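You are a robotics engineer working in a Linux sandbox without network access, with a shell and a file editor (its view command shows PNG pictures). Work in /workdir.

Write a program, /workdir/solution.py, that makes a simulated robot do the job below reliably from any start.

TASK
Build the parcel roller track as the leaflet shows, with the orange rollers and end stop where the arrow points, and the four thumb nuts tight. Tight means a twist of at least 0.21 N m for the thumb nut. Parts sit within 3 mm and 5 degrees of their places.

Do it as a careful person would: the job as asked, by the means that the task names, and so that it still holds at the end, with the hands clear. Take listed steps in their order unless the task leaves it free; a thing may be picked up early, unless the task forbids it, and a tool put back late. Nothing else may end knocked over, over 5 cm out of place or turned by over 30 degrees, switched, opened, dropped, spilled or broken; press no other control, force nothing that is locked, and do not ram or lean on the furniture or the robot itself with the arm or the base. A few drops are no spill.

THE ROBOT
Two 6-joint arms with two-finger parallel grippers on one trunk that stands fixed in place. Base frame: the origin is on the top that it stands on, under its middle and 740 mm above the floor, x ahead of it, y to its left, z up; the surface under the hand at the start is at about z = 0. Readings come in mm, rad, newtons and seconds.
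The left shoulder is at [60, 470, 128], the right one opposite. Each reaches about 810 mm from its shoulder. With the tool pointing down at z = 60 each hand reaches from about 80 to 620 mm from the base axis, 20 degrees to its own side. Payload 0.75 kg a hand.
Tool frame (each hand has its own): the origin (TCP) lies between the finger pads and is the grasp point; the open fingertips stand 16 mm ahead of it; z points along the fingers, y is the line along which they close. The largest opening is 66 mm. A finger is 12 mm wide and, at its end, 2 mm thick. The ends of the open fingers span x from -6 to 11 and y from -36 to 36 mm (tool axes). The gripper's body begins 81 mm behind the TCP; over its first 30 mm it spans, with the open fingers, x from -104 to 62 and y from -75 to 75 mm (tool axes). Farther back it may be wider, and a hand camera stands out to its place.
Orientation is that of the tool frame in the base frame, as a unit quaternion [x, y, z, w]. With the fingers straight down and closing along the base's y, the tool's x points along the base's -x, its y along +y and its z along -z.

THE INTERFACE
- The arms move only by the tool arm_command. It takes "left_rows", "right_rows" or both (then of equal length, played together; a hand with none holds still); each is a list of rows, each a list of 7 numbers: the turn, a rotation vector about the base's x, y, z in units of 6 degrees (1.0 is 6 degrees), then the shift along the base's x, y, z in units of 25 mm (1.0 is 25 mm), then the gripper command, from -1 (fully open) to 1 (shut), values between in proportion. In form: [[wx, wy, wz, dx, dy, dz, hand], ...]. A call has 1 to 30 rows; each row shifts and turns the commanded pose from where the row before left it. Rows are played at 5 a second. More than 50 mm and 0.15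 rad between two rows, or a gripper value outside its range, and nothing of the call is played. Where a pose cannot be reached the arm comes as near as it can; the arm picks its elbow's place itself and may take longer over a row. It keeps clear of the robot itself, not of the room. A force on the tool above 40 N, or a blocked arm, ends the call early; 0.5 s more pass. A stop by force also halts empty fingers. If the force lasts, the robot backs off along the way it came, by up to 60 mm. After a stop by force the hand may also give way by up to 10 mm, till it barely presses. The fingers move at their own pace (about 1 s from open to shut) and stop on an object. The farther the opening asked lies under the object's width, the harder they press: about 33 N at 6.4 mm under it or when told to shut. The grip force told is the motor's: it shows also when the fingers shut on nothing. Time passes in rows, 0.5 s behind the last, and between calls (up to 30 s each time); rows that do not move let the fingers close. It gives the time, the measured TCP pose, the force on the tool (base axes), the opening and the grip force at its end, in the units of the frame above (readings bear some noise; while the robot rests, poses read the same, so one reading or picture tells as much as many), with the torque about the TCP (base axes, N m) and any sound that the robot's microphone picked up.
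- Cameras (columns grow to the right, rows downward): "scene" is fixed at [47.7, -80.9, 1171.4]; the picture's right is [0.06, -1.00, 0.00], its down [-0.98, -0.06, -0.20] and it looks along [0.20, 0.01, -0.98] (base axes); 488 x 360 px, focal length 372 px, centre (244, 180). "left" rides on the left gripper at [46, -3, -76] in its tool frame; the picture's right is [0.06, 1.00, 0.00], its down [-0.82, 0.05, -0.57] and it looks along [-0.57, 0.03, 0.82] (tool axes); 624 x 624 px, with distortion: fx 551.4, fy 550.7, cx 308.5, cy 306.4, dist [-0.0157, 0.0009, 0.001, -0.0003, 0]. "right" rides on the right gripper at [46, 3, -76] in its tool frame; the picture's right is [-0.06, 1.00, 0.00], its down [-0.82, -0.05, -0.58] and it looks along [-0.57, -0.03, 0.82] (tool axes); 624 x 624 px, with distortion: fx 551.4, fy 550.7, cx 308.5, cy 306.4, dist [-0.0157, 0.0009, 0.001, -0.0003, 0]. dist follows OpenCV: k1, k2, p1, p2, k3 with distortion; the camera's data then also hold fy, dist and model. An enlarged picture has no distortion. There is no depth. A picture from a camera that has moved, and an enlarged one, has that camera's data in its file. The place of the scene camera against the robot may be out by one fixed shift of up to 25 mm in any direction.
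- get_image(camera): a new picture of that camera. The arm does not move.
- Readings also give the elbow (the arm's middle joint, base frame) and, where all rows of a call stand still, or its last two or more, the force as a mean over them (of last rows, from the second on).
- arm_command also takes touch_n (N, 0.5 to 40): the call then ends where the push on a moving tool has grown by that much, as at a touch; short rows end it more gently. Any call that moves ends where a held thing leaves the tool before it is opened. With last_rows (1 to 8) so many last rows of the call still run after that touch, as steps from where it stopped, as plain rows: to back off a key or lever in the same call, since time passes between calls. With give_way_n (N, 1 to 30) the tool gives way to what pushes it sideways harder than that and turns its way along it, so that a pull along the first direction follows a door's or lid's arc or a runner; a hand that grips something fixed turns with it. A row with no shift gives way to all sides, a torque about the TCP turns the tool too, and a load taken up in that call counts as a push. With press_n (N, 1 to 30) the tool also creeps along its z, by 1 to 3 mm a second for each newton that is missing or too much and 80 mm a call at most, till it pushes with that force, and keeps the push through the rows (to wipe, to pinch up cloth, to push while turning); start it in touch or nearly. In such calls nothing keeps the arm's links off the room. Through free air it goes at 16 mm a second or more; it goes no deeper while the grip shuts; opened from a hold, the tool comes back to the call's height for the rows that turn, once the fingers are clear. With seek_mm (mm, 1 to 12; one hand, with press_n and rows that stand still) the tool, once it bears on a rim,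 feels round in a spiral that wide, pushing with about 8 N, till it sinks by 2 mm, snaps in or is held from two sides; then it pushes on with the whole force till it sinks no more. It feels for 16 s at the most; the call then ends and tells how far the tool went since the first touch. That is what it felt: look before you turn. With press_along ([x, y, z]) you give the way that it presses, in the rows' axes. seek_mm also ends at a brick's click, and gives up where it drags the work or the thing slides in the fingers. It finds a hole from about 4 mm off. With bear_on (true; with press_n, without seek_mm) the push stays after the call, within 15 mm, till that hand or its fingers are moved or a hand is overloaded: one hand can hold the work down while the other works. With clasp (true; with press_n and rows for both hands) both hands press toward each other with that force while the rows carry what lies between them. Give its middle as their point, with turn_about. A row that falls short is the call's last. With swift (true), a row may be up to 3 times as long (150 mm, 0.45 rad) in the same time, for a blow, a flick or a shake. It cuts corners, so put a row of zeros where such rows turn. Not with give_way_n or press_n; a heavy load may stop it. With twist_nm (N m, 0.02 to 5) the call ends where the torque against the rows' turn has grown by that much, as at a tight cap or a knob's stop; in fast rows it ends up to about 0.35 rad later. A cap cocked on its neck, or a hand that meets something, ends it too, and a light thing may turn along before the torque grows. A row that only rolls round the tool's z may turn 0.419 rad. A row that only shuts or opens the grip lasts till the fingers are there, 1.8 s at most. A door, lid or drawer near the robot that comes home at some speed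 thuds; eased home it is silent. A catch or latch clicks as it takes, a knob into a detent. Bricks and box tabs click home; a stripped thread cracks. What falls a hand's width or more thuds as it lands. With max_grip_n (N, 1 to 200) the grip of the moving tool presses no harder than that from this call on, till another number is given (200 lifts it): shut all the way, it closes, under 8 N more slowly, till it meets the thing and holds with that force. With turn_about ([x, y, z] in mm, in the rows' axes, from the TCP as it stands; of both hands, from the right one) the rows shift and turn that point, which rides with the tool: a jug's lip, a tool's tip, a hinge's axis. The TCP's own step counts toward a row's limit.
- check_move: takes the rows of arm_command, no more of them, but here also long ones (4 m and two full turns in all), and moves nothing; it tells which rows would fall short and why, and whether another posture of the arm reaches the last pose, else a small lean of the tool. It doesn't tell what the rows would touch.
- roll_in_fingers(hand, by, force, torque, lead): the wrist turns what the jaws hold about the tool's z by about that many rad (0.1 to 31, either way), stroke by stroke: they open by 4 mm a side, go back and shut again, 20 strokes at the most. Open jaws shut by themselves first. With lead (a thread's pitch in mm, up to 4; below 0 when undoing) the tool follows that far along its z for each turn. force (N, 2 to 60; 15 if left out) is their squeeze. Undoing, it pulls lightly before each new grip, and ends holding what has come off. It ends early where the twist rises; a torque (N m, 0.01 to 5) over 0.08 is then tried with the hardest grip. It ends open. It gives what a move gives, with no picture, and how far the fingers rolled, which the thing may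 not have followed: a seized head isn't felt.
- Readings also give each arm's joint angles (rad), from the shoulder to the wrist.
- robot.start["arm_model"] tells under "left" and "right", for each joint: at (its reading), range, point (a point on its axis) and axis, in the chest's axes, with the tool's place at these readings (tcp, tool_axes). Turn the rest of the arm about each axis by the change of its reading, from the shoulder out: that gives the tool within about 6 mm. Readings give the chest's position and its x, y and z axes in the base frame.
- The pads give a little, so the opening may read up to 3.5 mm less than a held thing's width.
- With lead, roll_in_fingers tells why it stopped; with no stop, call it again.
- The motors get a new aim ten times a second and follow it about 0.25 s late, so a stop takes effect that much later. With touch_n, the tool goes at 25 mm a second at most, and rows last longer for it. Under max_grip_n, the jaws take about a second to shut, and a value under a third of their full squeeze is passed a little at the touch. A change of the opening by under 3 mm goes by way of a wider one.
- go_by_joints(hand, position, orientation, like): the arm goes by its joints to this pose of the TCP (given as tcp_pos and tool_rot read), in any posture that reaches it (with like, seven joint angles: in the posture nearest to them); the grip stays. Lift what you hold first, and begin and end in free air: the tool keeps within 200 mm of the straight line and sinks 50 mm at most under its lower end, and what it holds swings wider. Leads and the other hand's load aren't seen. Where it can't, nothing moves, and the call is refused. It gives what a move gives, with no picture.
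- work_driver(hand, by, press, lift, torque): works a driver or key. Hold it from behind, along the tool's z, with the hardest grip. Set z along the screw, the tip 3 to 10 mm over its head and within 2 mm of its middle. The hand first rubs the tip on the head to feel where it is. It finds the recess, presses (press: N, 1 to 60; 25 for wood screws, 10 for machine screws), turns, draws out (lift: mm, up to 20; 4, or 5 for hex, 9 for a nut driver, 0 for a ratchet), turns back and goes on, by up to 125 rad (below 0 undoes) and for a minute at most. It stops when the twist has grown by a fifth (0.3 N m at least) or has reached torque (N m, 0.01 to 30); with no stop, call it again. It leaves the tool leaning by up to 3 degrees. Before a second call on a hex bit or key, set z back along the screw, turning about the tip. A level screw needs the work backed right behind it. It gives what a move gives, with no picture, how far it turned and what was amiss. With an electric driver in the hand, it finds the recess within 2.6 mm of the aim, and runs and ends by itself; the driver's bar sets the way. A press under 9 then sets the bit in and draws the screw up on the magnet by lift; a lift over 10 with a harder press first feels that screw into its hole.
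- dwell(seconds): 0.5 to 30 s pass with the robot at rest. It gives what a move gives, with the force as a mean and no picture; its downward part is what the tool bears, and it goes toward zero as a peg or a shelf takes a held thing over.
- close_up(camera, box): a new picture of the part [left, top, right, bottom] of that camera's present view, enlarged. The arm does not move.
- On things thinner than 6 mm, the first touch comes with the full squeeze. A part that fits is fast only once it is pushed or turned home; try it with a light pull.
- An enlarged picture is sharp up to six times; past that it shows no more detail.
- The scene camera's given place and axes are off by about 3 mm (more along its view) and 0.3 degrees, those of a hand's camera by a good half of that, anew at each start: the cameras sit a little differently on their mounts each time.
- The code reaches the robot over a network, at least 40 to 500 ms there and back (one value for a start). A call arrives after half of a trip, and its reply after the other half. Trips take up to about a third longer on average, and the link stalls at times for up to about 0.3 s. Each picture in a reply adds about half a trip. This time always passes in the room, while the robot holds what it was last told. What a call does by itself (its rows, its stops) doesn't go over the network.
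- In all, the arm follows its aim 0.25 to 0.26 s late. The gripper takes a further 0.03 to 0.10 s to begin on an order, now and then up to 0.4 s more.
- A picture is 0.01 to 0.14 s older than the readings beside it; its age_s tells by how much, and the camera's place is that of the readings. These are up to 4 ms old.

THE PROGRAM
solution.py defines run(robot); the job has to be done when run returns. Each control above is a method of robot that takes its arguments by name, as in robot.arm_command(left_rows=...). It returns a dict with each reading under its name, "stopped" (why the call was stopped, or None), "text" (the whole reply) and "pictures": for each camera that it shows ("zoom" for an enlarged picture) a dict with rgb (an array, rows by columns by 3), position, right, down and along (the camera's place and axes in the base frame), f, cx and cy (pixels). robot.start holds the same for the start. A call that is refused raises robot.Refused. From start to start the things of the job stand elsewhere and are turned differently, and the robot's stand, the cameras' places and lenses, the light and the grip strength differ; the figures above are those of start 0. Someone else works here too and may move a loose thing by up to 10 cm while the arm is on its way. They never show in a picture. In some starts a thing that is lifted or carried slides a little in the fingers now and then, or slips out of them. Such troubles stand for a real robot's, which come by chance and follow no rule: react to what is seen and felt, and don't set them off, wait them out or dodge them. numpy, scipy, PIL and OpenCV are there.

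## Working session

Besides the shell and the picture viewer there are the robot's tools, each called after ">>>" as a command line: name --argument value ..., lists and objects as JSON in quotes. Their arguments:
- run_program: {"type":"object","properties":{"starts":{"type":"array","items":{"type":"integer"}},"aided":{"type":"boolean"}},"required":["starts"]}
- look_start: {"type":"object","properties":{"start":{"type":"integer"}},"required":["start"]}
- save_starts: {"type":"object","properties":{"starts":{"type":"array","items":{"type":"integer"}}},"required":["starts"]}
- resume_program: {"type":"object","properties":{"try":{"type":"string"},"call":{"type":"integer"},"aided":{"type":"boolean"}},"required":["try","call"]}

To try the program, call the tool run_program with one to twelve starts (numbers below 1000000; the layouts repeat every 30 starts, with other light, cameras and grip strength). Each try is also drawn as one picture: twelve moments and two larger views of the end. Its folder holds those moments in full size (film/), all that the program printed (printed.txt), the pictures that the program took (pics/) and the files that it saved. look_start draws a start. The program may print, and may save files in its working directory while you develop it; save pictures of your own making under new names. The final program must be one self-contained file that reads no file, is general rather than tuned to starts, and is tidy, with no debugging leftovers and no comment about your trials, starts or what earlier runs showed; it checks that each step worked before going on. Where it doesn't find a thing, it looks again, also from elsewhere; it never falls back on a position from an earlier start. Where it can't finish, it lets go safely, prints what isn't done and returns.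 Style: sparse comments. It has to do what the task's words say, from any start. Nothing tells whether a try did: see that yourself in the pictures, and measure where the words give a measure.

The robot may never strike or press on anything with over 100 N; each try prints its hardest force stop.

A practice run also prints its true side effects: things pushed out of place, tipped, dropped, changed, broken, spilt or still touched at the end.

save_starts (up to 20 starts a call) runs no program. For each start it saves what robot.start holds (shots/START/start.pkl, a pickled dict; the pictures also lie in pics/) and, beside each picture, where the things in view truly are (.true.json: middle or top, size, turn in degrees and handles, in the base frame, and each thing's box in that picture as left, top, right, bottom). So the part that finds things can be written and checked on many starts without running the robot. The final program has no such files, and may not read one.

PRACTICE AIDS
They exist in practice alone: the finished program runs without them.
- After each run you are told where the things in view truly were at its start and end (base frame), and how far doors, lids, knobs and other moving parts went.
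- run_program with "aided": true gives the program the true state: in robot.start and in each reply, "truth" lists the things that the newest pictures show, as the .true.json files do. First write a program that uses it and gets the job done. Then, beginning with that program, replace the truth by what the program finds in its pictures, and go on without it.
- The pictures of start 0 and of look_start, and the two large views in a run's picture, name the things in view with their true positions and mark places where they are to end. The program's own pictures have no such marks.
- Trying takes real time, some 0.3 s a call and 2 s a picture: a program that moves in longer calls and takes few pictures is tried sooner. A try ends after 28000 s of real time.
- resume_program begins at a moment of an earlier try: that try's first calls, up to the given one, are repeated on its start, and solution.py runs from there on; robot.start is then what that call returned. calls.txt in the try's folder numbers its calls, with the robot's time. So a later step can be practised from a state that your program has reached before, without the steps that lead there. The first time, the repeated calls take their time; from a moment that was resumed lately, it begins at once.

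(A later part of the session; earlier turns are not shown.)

```bash
cd /workdir; ls; ls src dev runs; cat src/a_base.py src/b_shapes.py
```

```text
dev
pics
runs
shots
solution.py
src
start0
view
dev:
008_start0.pkl
008_start19.pkl
008_start3.pkl
008_start8.pkl
__pycache__
e1.py
ex.py
f1.py
f2.py
g0.py
g1.py
g2.pkl
g2.py
g3.pkl
g3.py
g4.py
k0.py
lib.py
mont.py
s1.py
s2.py
s3.py
s4.py
t1.py
v0.py

runs:
003_start0
004_start0
005_start0
006_start0
007_start0
008_start0
008_start19
008_start3
008_start8
009_start0
009_start1
009_start11
009_start13
009_start19
009_start23
009_start26
009_start28
009_start3
009_start6

src:
a_base.py
b_shapes.py
c_view.py
d_arm.py
e_world.py
f_find.py
"""Builds the parcel roller track. Lengths are in mm, angles in rad."""
import os

os.environ.setdefault('OPENBLAS_NUM_THREADS', '1')

import cv2
import numpy as np
from scipy.linalg import block_diag
from scipy.optimize import linear_sum_assignment
from scipy.spatial import ConvexHull
from scipy.spatial.transform import Rotation

cv2.setNumThreads(1)
PI = np.pi
DEG = PI / 180


# ---------------------------------------------------------------- poses

def pose(p=(0, 0, 0), R=None):
    T = np.eye(4)
    T[:3, 3] = p
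    if R is not None:
        T[:3, :3] = R
    return T


def turn(axis, angle):
    """Rotation about x, y or z, or a stack of them."""
    i, j = {'x': (1, 2), 'y': (2, 0), 'z': (0, 1)}[axis]
    T = np.tile(np.eye(4), np.shape(angle) + (1, 1))
    T[..., i, i] = T[..., j, j] = np.cos(angle)
    T[..., j, i] = np.sin(angle)
    T[..., i, j] = -np.sin(angle)
    return T


def shift(x=0., y=0., z=0.):
    return pose((x, y, z))


def flat(x, y, z, yaw):
    return shift(x, y, z) @ turn('z', yaw)


def inv(T):
    return np.linalg.inv(T)


def exp6(x):
    return pose(x[:3], cv2.Rodrigues(np.array(x[3:], float))[0])


def log6(T):
    return np.r_[T[:3, 3], Rotation.from_matrix(T[:3, :3]).as_rotvec()]


def apply(T, X):
    return np.asarray(X, float) @ np.swapaxes(T[..., :3, :3], -1, -2) + (T[:3, 3] if T.ndim == 2 else T[..., None, :3, 3])


def adjoint(T):
    """Maps a small motion in the frame T to the same motion about the base's origin."""
    R, A = T[:3, :3], np.zeros((6, 6))
    A[:3, :3] = A[3:, 3:] = R
    A[:3, 3:] = np.cross(T[:3, 3], R.T).T
    return A


def norm(v):
    return np.linalg.norm(v, axis=-1)


def unit(v):
    return v / np.maximum(norm(v), 1e-12)[..., None]


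def wrap(a):
    return (a + PI) % (2 * PI) - PI


def yaw_of(T):
    return np.arctan2(T[1, 0], T[0, 0])


def between(A, B, t):
    """Poses on the straight way from A to B."""
    d = log6(inv(A) @ B)
    return np.array([A @ exp6(d * k) for k in t])


DOWN = turn('y', PI)


# ---------------------------------------------------------------- the kit

TABLE, GREY, RED, BLUE, YELLOW, BLACK, STEEL, ORANGE, WOOD, BRASS, ROBOT, HOLE = range(12)
CORNER, ROD, DECAL = range(3)
STUD_X, STUD_Y, STUD_TOP = 142., 60., 78.
NOTCHES = 36. * np.arange(-3, 4)
RACK_HEIGHT = 23.6
AXES = {'x': np.eye(3)[[1, 2, 0]], 'y': np.array([[1., 0, 0], [0, 0, 1], [0, -1, 0]]), 'z': np.eye(3)}


def circle(r, centre=(0, 0), n=32):
    a = np.arange(n) * 2 * PI / n
    return r * np.c_[np.cos(a), np.sin(a)] + centre


def rect(x0, x1, y0, y1):
    return np.array([[x0, y0], [x1, y0], [x1, y1], [x0, y1]], float)


def prism(poly, lo, hi, axis='z'):
    return np.array([[*p, z] for p in poly for z in (lo, hi)]) @ AXES[axis]


class Shape:
    """Convex solids, which hide and block, and the edges that a camera sees."""

    def __init__(self):
        self.solids, self.edges, self.boxes = [], [], []

    def solid(self, points, material):
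        planes = np.unique(ConvexHull(points).equations.round(5), axis=0)
        self.solids.append((planes[:, :3], -planes[:, 3], material))
        self.boxes.append([np.min(points, 0), np.max(points, 0)])
        return self

    def edge(self, a, b, n1, n2, material, kind, radius=0.):
        self.edges.append(np.r_[a, b, n1, n2, material, kind, radius])

    def outline(self, poly, lo, hi, material, radius, axis='z', sides=True):
        M = AXES[axis]
        d = unit(np.roll(poly, -1, 0) - poly)
        n = np.c_[d[:, 1], -d[:, 0], 0 * d[:, 0]] @ M
        for i, (a, b) in enumerate(zip(poly, np.roll(poly, -1, 0))):
            for z, face in (lo, -M[2]), (hi, M[2]):
                self.edge(np.r_[a, z] @ M, np.r_[b, z] @ M, n[i], face, material, CORNER, radius)
            if sides and d[i - 1, 0] * d[i, 1] > d[i - 1, 1] * d[i, 0]:
                self.edge(np.r_[a, lo] @ M, np.r_[a, hi] @ M, n[i - 1], n[i], material, CORNER, radius)
        return self

    def box(self, x, y, height, material, radius):
        poly = rect(-x, x, -y, y)
        return self.solid(prism(poly, 0, height), material).outline(poly, 0, height, material, radius)

    def rod(self, r, lo, hi, material, radius, centre=(0, 0), axis='z'):
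        M = AXES[axis]
        self.solid(prism(circle(1.02 * r, centre, 12), lo, hi, axis), material)
        for a, b in (lo, hi), (hi, lo):
            self.edge(np.r_[centre, a] @ M, np.r_[centre, b] @ M, M[0], M[1], material, ROD, r)
        return self.outline(circle(r, centre), lo, hi, material, radius, axis, sides=False)

    def decal(self, poly, z, material, up=1):
        for a, b in zip(poly, np.roll(poly, -1, 0)):
            d = unit(b - a)
            self.edge(np.r_[a, z], np.r_[b, z], [0, 0, up], [d[1], -d[0], 0], material, DECAL)
        return self

    def holes(self, r, xs, top):
        for x in xs:
            self.decal(circle(r, (x, 0)), top, HOLE).decal(circle(r, (x, 0)), 0, HOLE, -1)
        return self

    def done(self):
        self.boxes = np.array(self.boxes)
        self.lo, self.hi = self.boxes[:, 0].min(0), self.boxes[:, 1].max(0)
        self.middle, self.size = (self.lo + self.hi) / 2, norm(self.hi - self.lo) / 2
        if self.edges:
            E = np.array(self.edges)
            length = norm(E[:, 3:6] - E[:, :3])
            n = np.maximum(1, length.round()).astype(int)
            t = np.concatenate([(np.arange(k) + .5) / k for k in n])[:, None]
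            self.E, self.step = np.repeat(E, n, 0), np.repeat(length / n, n)
            self.X = self.E[:, :3] * (1 - t) + self.E[:, 3:6] * t
            self.tangent = unit(self.E[:, 3:6] - self.E[:, :3])
            self.rank = np.arange(len(t)) * 0.6180339887 % 1
            self.skin = self.X[self.rank < self.step / 7]
        return self

    def contour(self, k, eye):
        """The edge points k seen from eye: place, outward direction, whether shown, whether an inner crease."""
        E, X = self.E[k], self.X[k]
        n1, n2, kind, r = E[:, 6:9], E[:, 9:12], E[:, 13:14], E[:, 14:]
        v = unit(eye - X)
        f1, f2 = (n1 * v).sum(1, keepdims=True), (n2 * v).sum(1, keepdims=True)
        crease = (kind == CORNER) & (f1 > 0) & (f2 > 0)
        out = unit(np.cross(self.tangent[k], v))
        side = (out * np.where(crease, n1 - n2, np.where(kind == DECAL, n2, n1 + n2))).sum(1, keepdims=True)
        out = np.where((side < 0) & (kind != ROD), -out, out)
        shown = (kind == ROD) | (f1 > .15 * (kind == DECAL)) | (kind == CORNER) & (f2 > 0)
        X = X - (kind == CORNER) * r * (n1 + n2) / (1 + (n1 * n2).sum(1, keepdims=True))
        return X + r * np.where(crease, unit(n1 + n2), out), out, shown[:, 0], crease[:, 0]


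def bed_shape():
    arrow = np.array([[-108.3, -10], [52.7, -10], [52.7, -29.7], [113.1, 0], [52.7, 29.7], [52.7, 10], [-108.3, 10]])
    s = Shape().box(160, 75, 10, GREY, .9).decal(arrow, 10.35, RED)
    s.solid(prism(arrow[[0, 1, 5, 6]], 1, 10.35), RED).solid(prism(arrow[2:5], 1, 10.35), RED)
    for centre in rect(-STUD_X, STUD_X, -STUD_Y, STUD_Y):
        s.rod(4, 6, STUD_TOP, STEEL, 3.2, centre)
    return s.done()


def rail_shape():
    w, c, floor = 3.5, 1.5, 19.7
    poly = [(-156, 0), (156, 0), (156, 30)]
    for x in NOTCHES[::-1]:
        poly += [(x + w + c, 30), (x + w, 30 - c), (x + w, floor), (x - w, floor), (x - w, 30 - c), (x - w - c, 30)]
    s = Shape().outline(np.array(poly + [(-156, 30)], float), -9, 9, BLUE, .55, 'y')
    s.solid(prism(rect(-156, 156, -9, 9), 0, floor), BLUE)
    for a, b in zip(np.r_[-156, NOTCHES + w], np.r_[NOTCHES - w, 156]):
        tooth = [(a, floor), (b, floor), (b, 30 - c), (b - c * (b < 156), 30), (a + c * (a > -156), 30), (a, 30 - c)]
        s.solid(prism(tooth, -9, 9, 'y'), BLUE)
    return s.holes(4.75, (-STUD_X, STUD_X), 30).done()


def roller_shape(material):
    s = Shape().rod(10, -46.2, 46.2, material, .5, axis='x').rod(9, -49.1, 49.1, BLACK, .3, axis='x')
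    return s.rod(3, -66, 66, STEEL, .4, axis='x').done()


def block(x0, x1, y0, y1, z0, z1, material=ROBOT, shape=None):
    return (shape or Shape()).solid(prism(rect(x0, x1, y0, y1), z0, z1), material)


SHAPES = {
    'bed': bed_shape(),
    'rail': rail_shape(),
    'steel': roller_shape(STEEL),
    'orange': roller_shape(ORANGE),
    'bar': Shape().box(156, 8, 16, YELLOW, .5).holes(4.75, (-STUD_X, STUD_X), 16).done(),
    'stop': Shape().box(74, 9, 12, RED, .5).box(30, 13, 24, BLACK, 3).holes(4.75, (-STUD_Y, STUD_Y), 12).done(),
    'spacer': Shape().rod(9.5, 0, 12, BLACK, .4).holes(4.65, [0], 12).done(),
    'nut': block(-7, 7, -7, 7, 0, 5, BRASS).rod(13.75, 4.7, 15, BRASS, .6).holes(4.3, [0], 15).done(),
}
COUNT = {'bed': 1, 'rail': 2, 'bar': 2, 'stop': 1, 'orange': 2, 'steel': 5, 'nut': 4, 'spacer': 2}
ROLLERS, ROUND = ('steel', 'orange'), ('spacer', 'nut')
RACK = block(-66, 66, -29, 29, 0, 6, WOOD)
RACK = block(52, 62, -29, 29, 0, 27, WOOD, block(-62, -52, -29, 29, 0, 27, WOOD, RACK)).done()
MAST = block(-33, 33, -33, 33, 0, 700, shape=block(-48, 48, -48, 48, 0, 50)).done()
FOOT = Shape().solid(prism(circle(112, n=8), 0, 40), ROBOT).solid(prism(circle(62, n=8), 0, 175), ROBOT).done()

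# A finger's cross-sections in the tool frame: z, x from, x to, inner y, outer y.
FINGER = np.array([[16, -3, 8, 0, 2], [-36, -22, 24, 3.8, 23.5], [-54, -29, 29, 5.3, 26.5], [-81, -21, 21, 7, 26.5]])
PALM = block(-30, 30, -77, 77, -125, -81, shape=block(-40, 40, -40, 40, -245, -125))
PALM = block(-128, -30, -26, 26, -142, -84, shape=block(30, 62, -12, 12, -92, -66, shape=PALM)).done()
LINK = block(-36, 36, -36, 36, 0, 300, shape=block(-60, 60, -50, 50, -55, 55)).done()


def finger_shape(side, grow=1.2):
    points = [[x, side * y, z + grow] for z, x0, x1, y0, y1 in FINGER
              for x in (x0 - grow, x1 + grow) for y in (y0 - grow / 2, y1 + grow)]
    return Shape().solid(np.array(points), ROBOT).done()


FINGERS = {side: finger_shape(side) for side in (-1, 1)}
```

```bash
cd /workdir; cat src/c_view.py src/d_arm.py
```

```text
# ---------------------------------------------------------------- pictures

# For each material, the ranges of log(red/green), log(blue/green) and brightness, with the table as white.
LOOK = np.float32([
    [-.12, .16, -.22, .12, .40, 1.5],
    [-.20, .08, -.08, .20, .22, .72],
    [.60, 1.5, -.30, .20, .15, 1.1],
    [-.95, -.25, .35, 1.0, .08, .95],
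    [.03, .36, -1.5, -.55, .20, 1.3],
    [-.20, .20, -.20, .20, .00, .36],
    [-.25, .30, -.45, .25, .22, 2.2],
    [.50, 1.1, -1.3, -.45, .20, 1.2],
    [.12, .42, -.58, -.22, .18, 1.1],
    [.15, .55, -1.5, -.55, .18, 1.3],
    [-.20, .20, -.20, .20, .00, .45],
    [-2., 2.0, -2.0, 2.0, .00, 2.0]])


def traits(colour):
    q = np.log(np.maximum(colour, 0) + np.float32(.04))
    return q[..., 0] - q[..., 1], q[..., 2] - q[..., 1], (colour[..., 0] + colour[..., 1] + colour[..., 2]) / 3


def likeness(seen, material, give=(.12, .12, .1)):
    B = LOOK[material]
    return np.exp(-.5 * sum((np.maximum(np.maximum(B[..., 2 * i] - t, t - B[..., 2 * i + 1]), 0) / give[i]) ** 2
                            for i, t in enumerate(seen)))


def cast(eye, rays, bodies):
    """Depth, material and body that each ray meets first."""
    depth = eye[2] / np.maximum(-rays[:, 2], 1e-6)
    material, who = np.zeros(len(rays), int), np.full(len(rays), -1)
    ahead = unit(rays)
    for i, (shape, T) in enumerate(bodies):
        c = apply(T, shape.middle) - eye
        k = np.flatnonzero(ahead @ c >= np.sqrt(c @ c - shape.size ** 2)) if norm(c) > shape.size else np.arange(len(rays))
        o, d = (eye - T[:3, 3]) @ T[:3, :3], rays[k] @ T[:3, :3] + 1e-9
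        t0, t1 = (shape.lo - o) / d, (shape.hi - o) / d
        inside = np.maximum(np.minimum(t0, t1).max(1), 0) < np.maximum(t0, t1).min(1)
        k, d = k[inside], d[inside]
        for normals, offsets, m in shape.solids if len(k) else ():
            slope = normals @ d.T + 1e-12
            t = (offsets - normals @ o)[:, None] / slope
            near, far = np.where(slope < 0, t, 0).max(0), np.where(slope > 0, t, 1e9).min(0)
            hit = (near > 0) & (near < far) & (near < depth[k])
            depth[k[hit]], material[k[hit]], who[k[hit]] = near[hit], m, i
    return depth, material, who


class View:
    def __init__(self, camera, picture):
        self.camera, self.rgb = camera, np.asarray(picture['rgb'], np.uint8)
        self.size = np.array(self.rgb.shape[1::-1])
        self.f = np.array([picture['f'], picture.get('fy') or picture['f']], float)
        self.c = np.array([picture['cx'], picture['cy']]) - .5
        self.k = np.zeros(5) if picture.get('dist') is None else np.array(picture['dist'], float)
        U, _, V = np.linalg.svd(np.c_[picture['right'], picture['down'], picture['along']])
        self.given = pose(picture['position'], U @ V)

    def pixels(self, Xc):
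        x = Xc[..., :2] / np.maximum(Xc[..., 2:], 1e-3)
        r2, p = np.minimum((x * x).sum(-1, keepdims=True), 4), self.k[[3, 2]]
        return (x * (1 + r2 * (self.k[0] + r2 * self.k[1]) + 2 * (x @ p)[..., None]) + r2 * p) * self.f + self.c

    def rays(self, u):
        x = np.c_[(u - self.c) / self.f, np.ones(len(u))]
        for _ in range(2):
            x[:, :2] += (u - self.pixels(x)) / self.f
        return x

    def within(self, u, margin=4):
        return ((u >= margin) & (u <= self.size - 1 - margin)).all(-1)

    def balance(self, Tc, bodies, white):
        """Scales the colours so that the table is white; gives the table's colour."""
        u = np.stack(np.meshgrid(*[np.linspace(3, n - 4, 36).astype(int) for n in self.size]), -1).reshape(-1, 2)
        rays = self.rays(u) @ Tc[:3, :3].T
        depth, _, who = cast(Tc[:3, 3], rays, bodies)
        X = Tc[:3, 3] + rays * depth[:, None]
        colour = self.rgb[u[:, 1], u[:, 0]] + 1.
        tinted = colour / (white if white is not None else colour.mean())
        plain = (who < 0) & (abs(X[:, 0] - 280) < 280) & (abs(X[:, 1]) < 560) & (colour.min(1) > 12)
        plain &= np.ptp(tinted, axis=1) < (.35 if white is None else .18) * tinted.mean(1)
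        if white is not None:
            plain &= tinted.mean(1) > .68
        if plain.sum() > 60 or white is None:
            colour = colour[plain if plain.any() else ...]
            level = colour.sum(1)
            white = np.median(colour[(level >= np.percentile(level, 55)) & (level <= np.percentile(level, 92))], 0)
        self.image = (self.rgb / white).astype(np.float32)
        return white

    def samples(self, Tc, bodies, wanted, gap=7):
        """Points on those edges of the wanted bodies that this picture should show."""
        found = [np.zeros((0, 12))]
        for i in wanted:
            shape, T = bodies[i]
            M = inv(Tc) @ T
            centre = apply(M, shape.middle)
            reach = shape.size * self.f[0] / max(centre[2] - shape.size, 1)
            if centre[2] < -shape.size or centre[2] > shape.size and not self.within(self.pixels(centre), -1.5 * reach):
                continue
            spacing = np.clip(shape.size * self.f[0] / max(centre[2], 20) / 8, 2, gap)
            k = np.flatnonzero(shape.rank < self.f[0] / np.maximum(apply(M, shape.X)[:, 2], 20) * shape.step / spacing)
            X, out, shown, crease = shape.contour(k, inv(M)[:3, 3])
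            Xc = apply(M, X)
            u = self.pixels(Xc)
            along = 10 * (self.pixels(apply(M, X + .1 * shape.tangent[k])) - u)
            n = unit(along[:, ::-1] * [1, -1])
            n *= np.sign(((self.pixels(apply(M, X + .1 * out)) - u) * n).sum(1, keepdims=True))
            keep = shown & (Xc[:, 2] > 20) & self.within(u) & (shape.rank[k] < norm(along) * shape.step[k] / spacing)
            found.append(np.c_[np.full(len(k), i), X, u, n, Xc[:, 2], crease, shape.E[k, 12:14]][keep])
        A = np.vstack(found)
        body, u, n, z, material, kind = A[:, 0], A[:, 4:6], A[:, 6:8], A[:, 8], A[:, 10], A[:, 11]
        off = n * np.maximum(2.5, .6 * self.f[0] / z)[:, None]
        depth, met, who = (a.reshape(3, -1) for a in
                           cast(Tc[:3, 3], self.rays(np.vstack([u - off, u + off, u])) @ Tc[:3, :3].T, bodies))
        keep = (who[0] == body) & ((met[0] == material) | (kind == DECAL)) & ((met[1] == material) == (A[:, 9] > 0))
        keep &= (depth[2] > z - np.where(kind == ROD, 12, 4)) & ((depth[1] > z - 3) | (who[1] == body))
        S = dict(body=body.astype(int), X=A[:, 1:4], u=u, n=n, z=z, inner=material.astype(int), outer=met[1])
        return {name: a[keep] for name, a in S.items()}

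    def match(self, S, u, reach):
        """Looks across each sample for its edge, up to reach pixels from u; gives the offsets and how well they fit."""
        R = int(np.ceil(reach.max()))
        k = np.arange(-R - 3, R + 4, dtype=np.float32)
        u, n = np.float32(u), np.float32(S['n'])
        P = sum(cv2.remap(self.image, u[:, :1] + n[:, :1] * k + a * n[:, 1:], u[:, 1:] + n[:, 1:] * k - a * n[:, :1],
                          cv2.INTER_LINEAR, borderMode=cv2.BORDER_REPLICATE) for a in (-1.2, 0, 1.2)) / 3
        slope = np.sqrt(((P[:, 2:] - P[:, :-2]) ** 2).sum(2)) / 2
        before, g, after = slope[:, 1:-3], slope[:, 2:-2], slope[:, 3:-1]
        i, j = np.nonzero((g >= before) & (g > after) & (g > .012) & (abs(k[3:-3]) <= reach[:, None] + .5))
        inner, outer, beyond = S['inner'][i], S['outer'][i], traits(P[i, j + 6])
        fits = likeness(beyond, outer)
        distinct = (inner != outer) & (inner != STEEL) & (inner != HOLE) & (outer != STEEL)
        fits = np.where(distinct, np.maximum(fits, .3) * (1.05 - likeness(beyond, inner) * (1 - fits)),
                        np.maximum(fits, .3 * (inner == STEEL)))
        fits *= likeness(traits(P[i, j]), inner) * g[i, j] / (g[i, j] + .04)
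        score = np.zeros(g.shape)
        score[i, j] = fits * np.exp(-.6 * (k[3:-3][j] / reach[i]) ** 2)
        i, j = np.arange(len(g)), score.argmax(1)
        a, b, c = before[i, j], g[i, j], after[i, j]
        return j - R + np.clip(.5 * (a - c) / np.minimum(a - 2 * b + c, -1e-6), -.5, .5), score[i, j] * (score[i, j] > .08)

    def best_shift(self, sets, reach):
        """Of several sets of samples, the one that a shift of up to reach pixels lays best on the picture."""
        step = int(np.clip(reach // 16, 2, 6))
        R = int(reach // step) + 1
        small = traits(cv2.resize(self.image, None, fx=1 / step, fy=1 / step, interpolation=cv2.INTER_AREA))
        maps = [np.pad(likeness(small, m), R + 4, constant_values=.3) for m in range(HOLE)]
        best = (-1, 0, np.zeros(2))
        for index, S in enumerate(sets):
            k = np.flatnonzero((S['inner'] != S['outer']) & (S['inner'] != HOLE))
            k = k[::len(k) // 300 + 1]
            a, b = ((S['u'][k] + s * (step + 1) * S['n'][k] + .5) // step + 4 for s in (-1, 1))
            total = np.zeros((2 * R + 1,) * 2)
            for (x, y), (p, q), m in zip(a.astype(int), b.astype(int), S['inner'][k]):
                total += maps[m][y:y + 2 * R + 1, x:x + 2 * R + 1] * (1 - maps[m][q:q + 2 * R + 1, p:p + 2 * R + 1])
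            total /= len(k) + 10
            if total.max() > best[0]:
                best = (total.max(), index, (np.array(np.unravel_index(total.argmax(), total.shape))[::-1] - R) * step)
        return best

    def from_above(self, Tc, xs, ys, z):
        """The picture laid on the level plane at height z, and where it covers that plane."""
        M = inv(Tc).astype(np.float32)
        Xc = np.float32(xs)[:, None, None] * M[:3, 0] + np.float32(ys)[None, :, None] * M[:3, 1] + (z * M[:3, 2] + M[:3, 3])
        u = self.pixels(Xc).astype(np.float32)
        return cv2.remap(self.image, u, None, cv2.INTER_LINEAR), self.within(u, 1) & (Xc[..., 2] > 30)


def stitch(whole, tiles):
    """One large picture from enlarged parts of a fixed camera's view."""
    views = [View('scene', t) for t in tiles]
    f = views[0].f[0]
    corners = np.array([[(-v.c * f / v.f), ((v.size - v.c) * f / v.f)] for v in views])
    centre, size = -corners[:, 0].min(0), np.ptp(corners.reshape(-1, 2), axis=0).astype(int)
    rgb = np.zeros((size[1], size[0], 3), np.uint8)
    for v in [View('scene', whole)] + views:
        s = f / v.f[0]
        M = np.c_[s * np.eye(2), centre - s * v.c]
        cover = cv2.warpAffine(np.full(v.rgb.shape[:2], 255, np.uint8), M, tuple(size)) == 255
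        rgb[cover] = cv2.warpAffine(v.rgb, M, tuple(size), flags=cv2.INTER_CUBIC, borderMode=cv2.BORDER_REPLICATE)[cover]
    return View('scene', dict(whole, rgb=rgb, f=f, fy=f, dist=None, cx=centre[0] + .5, cy=centre[1] + .5))


# ---------------------------------------------------------------- the arms

JOINTS = [0, 1, 3, 4, 5, 6]
# What is learnt about an arm, in groups of six: its joints' zeros, its foot, its sag, its camera's mount, and the rest.
ZERO, BASE, SAG, MOUNT, REST = (slice(6 * i, 6 * i + 6) for i in range(5))
ARM_DOUBT = np.r_[.03, .02, .025, .06, .05, .05, 2, 2, 2, .005, .005, .005, 0, .0006, .003, .008, .008, 0,
                  1.5, 1.5, 1.5, .004, .004, .004, .3, .3, .3, .001, .001, .001]
WEIGHTS = np.array([1., .9, .9]) * 9.81e-3


def finger_points():
    z = 16 - np.array([0, 3, 7, 11, 16, 22, 29, 37, 46, 56, 70, 85])
    x0, x1, y0, y1 = (np.interp(-z, -FINGER[:, 0], FINGER[:, i]) for i in range(1, 5))
    rim = [np.c_[x0 + (x1 - x0) * t, y, z] for y, n in ((y0, 3), (y1, 5)) for t in np.linspace(0, 1, n)]
    return np.vstack(rim)


FINGER_POINTS = finger_points()
PALM_BALLS = np.array([[0, y, -108, 35] for y in (-56, -19, 19, 56)] + [
    [-55, 0, -113, 35], [-96, 0, -113, 37], [46, 0, -80, 19], [0, 0, -155, 48], [0, 0, -205, 50]], float)


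class Arm:
    def __init__(self, name, start):
        self.name, self.side = name, 1 if name == 'left' else -1
        model = start['arm_model'][name]
        point = np.array(model['point'], float)
        self.shoulder = point[1] + np.round(start['chest position'])
        self.lengths = norm(point[3] - point[1]), norm(point[5] - point[3]), norm(model['tcp'] - point[5])
        self.bend = model['at'][3] - np.arccos(unit(point[3] - point[1]) @ unit(point[5] - point[3]))
        self.sign = np.where([1, 0, 0, 1, 0, 1], np.round(model['axis'][0][2]), 1)
        self.limits = np.array(model['range'])[JOINTS].T + [[.06], [-.06]]
        self.limits[0, [2, 3, 4]] = self.bend + .4, -1.6, .3
        self.limits[1, 3] = 1.6
        self.x = np.zeros(30)
        self.read(start)
        self.mount = inv(self.frames(self.a)[-1]) @ View(name, start['pictures'][name]).given
        self.command, self.squeeze = self.frames(self.a)[-1], -1.
        self.bias, self.friction = np.zeros(6), np.ones(6)
        self.held, self.last_seen = None, self.a

    def read(self, reply):
        """Joint angles that fit both the joint readings and the finer reading of the TCP."""
        a = np.array(reply[self.name + '_joint angles'])[JOINTS] * self.sign
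        F = self.frames(a)
        T = pose(reply[self.name + '_tcp_pos'], Rotation.from_quat(reply[self.name + '_tool_rot']).as_matrix())
        w = 1 / np.array([.1, .1, .1, .001, .001, .001])
        J = inv(adjoint(F[-1])) @ self.twists(F) * w[:, None]
        self.a = a + np.linalg.solve(J.T @ J + np.eye(6) / .0007 ** 2, J.T @ (w * log6(inv(F[-1]) @ T)))
        self.width = reply[self.name + '_grip_width']
        self.force = np.array(reply[self.name + '_force'])

    def frames(self, a):
        """The frames after the six joints, and the tool's, as the robot reckons them."""
        a = np.moveaxis(np.asarray(a), -1, 0)
        steps = [turn('y', a[1] + self.bend), shift(z=self.lengths[0]) @ turn('y', a[2] - self.bend),
                 shift(z=self.lengths[1]) @ turn('z', a[3]), turn('y', a[4]), turn('z', a[5]), shift(z=self.lengths[2])]
        F = [pose(self.shoulder) @ turn('z', a[0])]
        for step in steps:
            F.append(F[-1] @ step)
        return F

    def twists(self, F):
        axes = np.array([T[:3, i] for T, i in zip(F, (2, 1, 1, 2, 1, 2))])
        return np.c_[np.cross([T[:3, 3] for T in F[:6]], axes), axes].T

    def angles(self, T):
        upper, fore, hand = self.lengths
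        w = T[..., :3, 3] - hand * T[..., :3, 2] - self.shoulder
        swing = np.arctan2(w[..., 1], w[..., 0])
        elbow = np.arccos(np.clip(((w * w).sum(-1) - upper ** 2 - fore ** 2) / (2 * upper * fore), -1, 1))
        lean = np.arctan2(norm(w[..., :2]), w[..., 2]) - np.arctan2(fore * np.sin(elbow), upper + fore * np.cos(elbow))
        M = turn('y', -lean - elbow) @ turn('z', -swing) @ T
        return np.stack([swing, lean - self.bend, elbow + self.bend, np.arctan2(M[..., 1, 2], M[..., 0, 2]),
                         np.arccos(np.clip(M[..., 2, 2], -1, 1)), np.arctan2(M[..., 2, 1], -M[..., 2, 0])], -1)

    def loads(self, a):
        """Roughly, gravity's torque on each joint."""
        F = self.frames(a)
        p = [T[..., :3, 3] for T in F]
        masses = np.stack([(p[1] + p[2]) / 2, (p[2] + p[3]) / 2, .6 * p[3] + .4 * p[6]], -2)
        torque = []
        for i, (axis, first) in enumerate(zip((2, 1, 1, 2, 1, 2), (0, 0, 1, 2, 2, 2))):
            r = WEIGHTS[first:] @ (masses[..., first:, :] - p[i][..., None, :])
            torque.append(r[..., 0] * F[i][..., 1, axis] - r[..., 1] * F[i][..., 0, axis])
        return np.stack(torque, -1)

    def base(self):
        return pose(self.shoulder) @ exp6(self.x[BASE]) @ pose(-self.shoulder)

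    def true_frames(self, a):
        B = self.base()
        F = [B @ T for T in self.frames(a + self.x[ZERO] + self.x[SAG] * self.loads(a))]
        return F[:-1] + [F[-1] @ exp6(self.x[REST])]

    def tool(self, a=None):
        """Where the tool truly is at these readings."""
        return self.true_frames(self.a if a is None else a)[-1]

    def solve(self, T):
        """The readings at which the tool is truly at T."""
        a = self.angles(inv(self.base()) @ T @ inv(exp6(self.x[REST]))) - self.x[ZERO]
        return a - self.x[SAG] * self.loads(a)

    def room(self, a):
        """How far the joints are from their limits."""
        return np.minimum(a - self.limits[0], self.limits[1] - a).min(-1)

    def bodies(self, a=None):
        F = self.true_frames(self.a if a is None else a)
        fingers = [(FINGERS[s], F[6] @ shift(y=s * self.width / 2)) for s in FINGERS]
        return fingers + [(PALM, F[6]), (LINK, F[1]), (LINK, F[2]), (FOOT, pose(self.shoulder * [1, 1, 0]))]

    def balls(self, a):
        """Centres and radii of balls that cover the arm down to the palm."""
        F = self.true_frames(a)
        along = np.outer([0, 75, 150, 225], [0, 0, 1])
        centres = np.concatenate([apply(F[6], PALM_BALLS[:, :3]), apply(F[2], along), apply(F[1], along[2:])], -2)
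        return centres, np.r_[PALM_BALLS[:, 3], 66, 46, 46, 46, 46, 46]
```

```bash
cd /workdir; cat src/e_world.py src/f_find.py
```

```text
# ---------------------------------------------------------------- what is known

def doubt(across, height, tilt, yaw):
    return np.array([across, across, height, tilt, tilt, yaw], float)


class Part:
    """A part, with its pose in its holder's frame: the table's (None), the bed's or a hand's."""

    def __init__(self, kind, index):
        self.kind, self.shape, self.index = kind, SHAPES[kind], index
        self.T, self.holder, self.lost, self.goal = np.eye(4), None, False, None


class World:
    """A Kalman filter over the errors of arms and cameras and the poses of all parts, fed with edges in pictures."""

    def __init__(self, start):
        self.arms = {name: Arm(name, start) for name in ('left', 'right')}
        for i, arm in enumerate(self.arms.values()):
            arm.index = 6 + 30 * i + np.arange(30)
        self.scene = np.zeros(6)
        self.P = np.diag(np.r_[doubt(15, 15, .006, .006), ARM_DOUBT, ARM_DOUBT] ** 2)
        self.parts, self.racks, self.whites = [], [], {}

    def of(self, *kinds):
        return [p for p in self.parts if p.kind in kinds]

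    def add(self, kind):
        part = Part(kind, len(self.P) + np.arange(6))
        self.P = np.pad(self.P, (0, 6))
        self.parts.append(part)
        return part

    def put(self, part, T, holder, sigma):
        """Sets a part's pose in the base frame afresh."""
        part.holder, part.lost = holder, False
        part.T = inv(self.frame(holder)[0]) @ T
        self.P[part.index] = self.P[:, part.index] = 0
        self.blur(part, sigma)

    def blur(self, part, sigma):
        """Adds doubt, given along the base's axes, to a part's pose."""
        R = self.where(part)[:3, :3]
        A = block_diag(R.T, R.T) * sigma
        if part.kind in ROLLERS + ROUND:
            A[3 if part.kind in ROLLERS else 5] = 0
        self.P[np.ix_(part.index, part.index)] += A @ A.T

    def frame(self, thing, postures=None):
        """A thing's pose, and how it moves with the filter's state."""
        G = np.zeros((6, len(self.P)))
        if thing is None:
            return np.eye(4), G
        if isinstance(thing, Part):
            T, G = self.frame(thing.holder, postures)
            T = T @ thing.T
            G[:, thing.index] = adjoint(T)
            return T, G
        a = postures[thing.name] if postures else thing.a
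        F = thing.true_frames(a)
        J, i = thing.twists(F), thing.index
        G[:, i[ZERO]], G[:, i[SAG]] = J, J * thing.loads(a)
        G[:, i[BASE]], G[:, i[REST]] = adjoint(pose(thing.shoulder)), adjoint(F[-1])
        return F[-1], G

    def where(self, thing, postures=None):
        if isinstance(thing, Part):
            return self.where(thing.holder, postures) @ thing.T
        return np.eye(4) if thing is None else thing.tool(postures[thing.name] if postures else None)

    def camera(self, view):
        if view.camera == 'scene':
            G = np.zeros((6, len(self.P)))
            G[:, :6] = adjoint(view.given)
            return view.given @ exp6(self.scene), G
        arm = self.arms[view.camera]
        T, G = self.frame(arm, view.postures)
        T = T @ arm.mount @ exp6(arm.x[MOUNT])
        G[:, arm.index[MOUNT]] = adjoint(T)
        return T, G

    def bodies(self, parts, postures=None):
        fixed = [(RACK, T) for T in self.racks] + [(MAST, np.eye(4))]
        arms = [b for name, arm in self.arms.items() for b in arm.bodies(postures[name] if postures else None)]
        return [(p.shape, self.where(p, postures)) for p in parts] + fixed + arms

    def known(self):
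        return [p for p in self.parts if not p.lost]

    def accept(self, view):
        """Notes the arms' postures for a new picture, and balances its colours."""
        if view.camera in self.arms:
            arm = self.arms[view.camera]
            a = arm.angles(view.given @ inv(arm.mount))
            arm.a = arm.a + wrap(a - arm.a)
        view.postures = {name: arm.a for name, arm in self.arms.items()}
        self.advance(view)
        self.whites[view.camera] = view.balance(self.camera(view)[0], self.bodies(self.known()), self.whites.get(view.camera))
        return view

    def advance(self, view):
        """What the arm model leaves unexplained changes as the arm moves."""
        for name, arm in self.arms.items():
            i, keep = arm.index[REST], np.exp(-norm(view.postures[name] - arm.last_seen) / .5 - .02)
            arm.x[REST] *= keep
            self.P[i] *= keep
            self.P[:, i] *= keep
            self.P[i, i] += (1 - keep ** 2) * ARM_DOUBT[REST] ** 2
            arm.last_seen = view.postures[name]

    def save(self):
        return self.P.copy(), self.scene.copy(), [a.x.copy() for a in self.arms.values()], [p.T for p in self.parts]

    def restore(self, saved):
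        self.P, self.scene = saved[0].copy(), saved[1].copy()
        for arm, x in zip(self.arms.values(), saved[2]):
            arm.x = x.copy()
        for part, T in zip(self.parts, saved[3]):
            part.T = T

    def nudge(self, dx):
        self.scene += dx[:6]
        for arm in self.arms.values():
            arm.x += dx[arm.index]
        for part in self.parts:
            part.T = part.T @ exp6(dx[part.index])

    def aim(self, view, reach=90):
        """Turns a hand camera that is still far off until the parts lie about where it shows them."""
        Tc, G = self.camera(view)
        parts = self.known()
        bodies = self.bodies(parts, view.postures)
        S = view.samples(Tc, bodies, range(len(parts)), 10)
        if len(S['u']) < 60:
            return
        rolls = DEG * np.arange(-6, 6.1, 2)
        sets = [dict(S, u=view.c + (S['u'] - view.c) @ turn('z', r)[:2, :2]) for r in rolls]
        sets = [{name: a[view.within(s['u'])] for name, a in s.items()} for s in sets]
        _, i, d = view.best_shift(sets, reach)
        # The shift tells where the middle of the parts lies in the picture, the roll how they are turned.
        centre = view.rays(S['u'].mean(0)[None])[0]
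        z = S['z'].mean()
        seen = self.frame(parts[np.bincount(S['body']).argmax()], view.postures)[1]
        D = inv(adjoint(Tc)) @ (seen - G)
        H = np.array([[1 / z, 0, -centre[0] / z, 0, 1, 0], [0, 1 / z, -centre[1] / z, -1, 0, 0], [0, 0, 0, 0, 0, 1]]) @ D
        gain = self.P @ H.T @ inv(H @ self.P @ H.T + np.diag([.008, .008, .025]) ** 2)
        self.nudge(gain @ np.r_[d / view.f, -rolls[i]])

    def observe(self, view, only=None, limit=6., learn=True):
        """Fits the parts to a picture. Gives for each part how many edge points should show and the share that do."""
        parts = self.known()
        Tc, Gc = self.camera(view)
        bodies = self.bodies(parts, view.postures)
        S = view.samples(Tc, bodies, [i for i, p in enumerate(parts) if only is None or p in only])
        counts = np.bincount(S['body'], minlength=len(parts))
        used = np.flatnonzero(counts >= 6)
        if not len(used):
            return {}
        S = {name: a[counts[S['body']] >= 6] for name, a in S.items()}
        rows = [np.flatnonzero(S['body'] == i) for i in used]
        Z = [inv(Tc) @ bodies[i][1] for i in used]
        D = np.vstack([inv(adjoint(bodies[i][1])) @ (self.frame(parts[i], view.postures)[1] - Gc) for i in used])
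        shake = np.vstack([inv(adjoint(z)) for z in Z]) * doubt(.1, .1, .0003, .0003)
        slack = np.concatenate([doubt(.06, .06, .06 / bodies[i][0].size, .06 / bodies[i][0].size) for i in used])
        C = D @ self.P @ D.T + shake @ shake.T + np.diag(slack ** 2)
        scale = view.f[0] / S['z']
        fine = np.maximum(.6, .12 * scale)
        y, u, J = np.zeros(len(C)), S['u'].copy(), np.zeros((len(scale), 6))
        valid, reach, post = np.ones(len(used)), None, C
        for stage in range(7):
            spread = np.zeros(len(u))
            for b, k in enumerate(rows):
                M = Z[b] @ exp6(y[6 * b:6 * b + 6])
                Xc = apply(M, S['X'][k])
                u[k] = view.pixels(Xc)
                g = S['n'][k] * view.f / Xc[:, 2:]
                g = np.c_[g, -(g * Xc[:, :2]).sum(1) / Xc[:, 2]] @ M[:3, :3]
                J[k] = np.c_[g, np.cross(S['X'][k], g)]
                spread[k] = np.sqrt(((J[k] @ C[6 * b:6 * b + 6, 6 * b:6 * b + 6]) * J[k]).sum(1))
            reach = np.clip(3 * spread + 2, 0, np.minimum(limit * scale + 2, 36)) if reach is None else .6 * reach
            final = (reach < 5 * fine).all() or stage == 6
            reach = np.maximum(reach, 4 * fine)
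            offset, fit = view.match(S, u, reach)
            body = np.searchsorted(used, S['body'])
            step = np.zeros(len(C))
            for tight in .6, .4, .25, .18, .18, .18:
                r = offset - (J * step.reshape(-1, 6)[body]).sum(1)
                share = np.array([((fit[k] > 0) & (abs(r[k]) < 1.5 * fine[k])).mean() for k in rows])
                if final and tight < .2:
                    valid = share > .35
                w = valid[body] * fit / (1 + (r / (tight * reach)) ** 2) ** 2 * .25 / fine ** 2
                A = block_diag(*[(J[k].T * w[k]) @ J[k] for k in rows])
                pull = np.concatenate([(J[k].T * w[k]) @ offset[k] for k in rows]) + A @ y
                keep = inv(np.eye(len(C)) + A @ C)
                step = C @ keep @ pull - y
            y += step
            if final:
                break
        if learn:
            PD = self.P @ D.T
            self.nudge(PD @ keep @ pull)
            self.P -= PD @ keep @ A @ PD.T
            self.P = (self.P + self.P.T) / 2
        view.fit = S, u, r, fit
        return {parts[i]: (len(k), s) for i, k, s in zip(used, rows, share)}


# ---------------------------------------------------------------- finding parts

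AREA = (20, 690), (-560, 660)
CELL = 1.5


def ringed(name, x, y, gap, weight=1.):
    """A patch of a map that counts for a part, with a border that counts against it."""
    return [(name, -x, x, -y, y, weight),
            (name, -x, x, y + gap, y + gap + 5, -.35 * weight), (name, -x, x, -y - gap - 5, -y - gap, -.35 * weight),
            (name, x + gap, x + gap + 5, -y, y, -.15 * weight), (name, -x - gap - 5, -x - gap, -y, y, -.15 * weight)]


def mirrored(name, x0, x1, y0, y1, weight):
    return [(name, x0, x1, y0, y1, weight / 2), (name, -x1, -x0, -y1, -y0, weight / 2)]


# For each kind: the turns to try, in degrees, and the patches (map, x from, x to, y from, y to, weight) that make its score.
TEMPLATES = {
    'bed': (range(0, 360, 4), [('red', -105, 50, -7, 7, .5), ('red', 55, 80, -16, 16, .3), ('red', 80, 104, -4, 4, .2),
                               ('red', -105, 45, 15, 30, -.5), ('red', -105, 45, -30, -15, -.5)]),
    'rail': (range(0, 180, 2), ringed('blue', 153, 6, 7)),
    'bar': (range(0, 180, 2), ringed('yellow', 153, 5, 6)),
    'stop': (range(0, 180, 5), mirrored('red', 34, 72, -6, 6, .7) + [('black', -26, 26, -9, 9, .3), ('red', -24, 24, -6, 6, -.7)]
             + mirrored('red', 34, 72, 13, 19, -.5)),
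    'orange': (range(0, 180, 5), ringed('orange', 44, 7, 10)),
    'steel': (range(0, 180, 5), ringed('shiny', 44, 8, 10) + mirrored('cap', 45, 51, -6, 6, .6)),
    'nut': ([0], ringed('brass', 10, 10, 7)),
    'spacer': ([0], ringed('dark', 6, 6, 7, 1.2)),
}
# A map's material, and two heights at which a part's footprint shows that material from any side.
FOOTPRINTS = {'red': (RED, 10, 10), 'blue': (BLUE, 4, 22), 'yellow': (YELLOW, 4, 15), 'black': (BLACK, 10, 22),
              'orange': (ORANGE, 22, 22), 'brass': (BRASS, 4, 15), 'dark': (BLACK, 4, 10), 'wood': (WOOD, 4, 4)}


class Plan:
    """A picture as maps of materials, seen from above."""

    def __init__(self, view, Tc, area=AREA):
        self.xs, self.ys = (np.arange(lo, hi, CELL) for lo, hi in area)
        self.view, self.Tc, self.layers, self.maps = view, Tc, {}, {}

    def layer(self, z):
        if z not in self.layers:
            image, covered = self.view.from_above(self.Tc, self.xs, self.ys, z)
            self.layers[z] = traits(image), covered
        return self.layers[z]

    def material(self, m, z):
        seen, covered = self.layer(z)
        return likeness(seen, m, (.07, .07, .06)) * covered

    def map(self, name):
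        if name in FOOTPRINTS and name not in self.maps:
            m, low, high = FOOTPRINTS[name]
            self.maps[name] = np.minimum(self.material(m, low), self.material(m, high))
        elif name not in self.maps:
            (red, blue, level), covered = self.layer(22)
            plain = np.exp(-(np.maximum(red, 0) / .16) ** 2 - (np.minimum(blue, 0) / .2) ** 2) * (red > -.3) * covered
            window = np.ones((7, 7), np.uint8)
            high, low = cv2.dilate(level, window), cv2.erode(level, window)
            self.maps['shiny'] = plain * np.clip(((high - low) / (high + .1) - .1) / .2, 0, 1) * (level > .25)
            self.maps['cap'] = np.clip((cv2.morphologyEx(level, cv2.MORPH_CLOSE, window) / (level + .1) - 1), 0, 1) * covered
        return np.float32(self.maps[name])

    def at(self, name, X):
        i, j = (np.clip(((v - axis[0]) / CELL).round().astype(int), 0, len(axis) - 1) for v, axis in zip(X.T, (self.xs, self.ys)))
        return self.map(name)[i, j]

    def proposals(self, kind, least=.3, most=14):
        """Likely poses on the table, the best first."""
        turns, patches = TEMPLATES[kind]
        seeds = np.argwhere(cv2.blur(self.map(patches[0][0]), (5, 5))[::1, ::1] > (-1 if kind in ('stop', 'nut') else .3))
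        if kind in ('stop', 'nut'):
            seeds = np.argwhere(cv2.blur(self.map('black' if kind == 'stop' else 'brass'), (9, 9)) > .4)
        seeds = seeds[seeds.sum(1) % 2 == 0] if len(seeds) > 8000 else seeds
        if not len(seeds):
            return []
        best, angle = np.zeros(len(seeds)), np.zeros(len(seeds))
        size = int(np.hypot(len(self.xs), len(self.ys))) + 1
        for degrees in turns:
            R = turn('z', degrees * DEG)[:2, :2]
            p = seeds @ R
            reach = np.array([max(abs(v) for q in patches for v in q[i:i + 2]) for i in (1, 3)]) / CELL + 3
            origin = np.floor(p.min(0) - reach)
            size = (p.max(0) + reach - origin).astype(int) + 1
            M = np.c_[R[::-1, ::-1], (R @ origin)[::-1]]
            i, j = (p - origin).round().astype(int).T
            sums, score = {}, 0
            for name, *box, weight in patches:
                if name not in sums:
                    sums[name] = cv2.integral(cv2.warpAffine(self.map(name), M, tuple(size[::-1]),
                                                             flags=cv2.WARP_INVERSE_MAP), sdepth=cv2.CV_32F)
                x0, x1, y0, y1 = np.round(np.array(box) / CELL).astype(int) + [0, 1, 0, 1]
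                s = sums[name]
                score += weight * (s[i + x1, j + y1] - s[i + x0, j + y1] - s[i + x1, j + y0] + s[i + x0, j + y0]) / (x1 - x0) / (y1 - y0)
            angle[score > best] = degrees * DEG
            best = np.maximum(best, score)
        X, found = np.c_[self.xs[seeds[:, 0]], self.ys[seeds[:, 1]]], []
        while best.max() > least and len(found) < most:
            k = best.argmax()
            found.append((flat(*X[k], 0, angle[k]), best[k]))
            d = abs((X - X[k]) @ found[-1][0][:2, :2])
            best[(d < [.25 * SHAPES[kind].size + 9, 13]).all(1)] = 0
        return found
```

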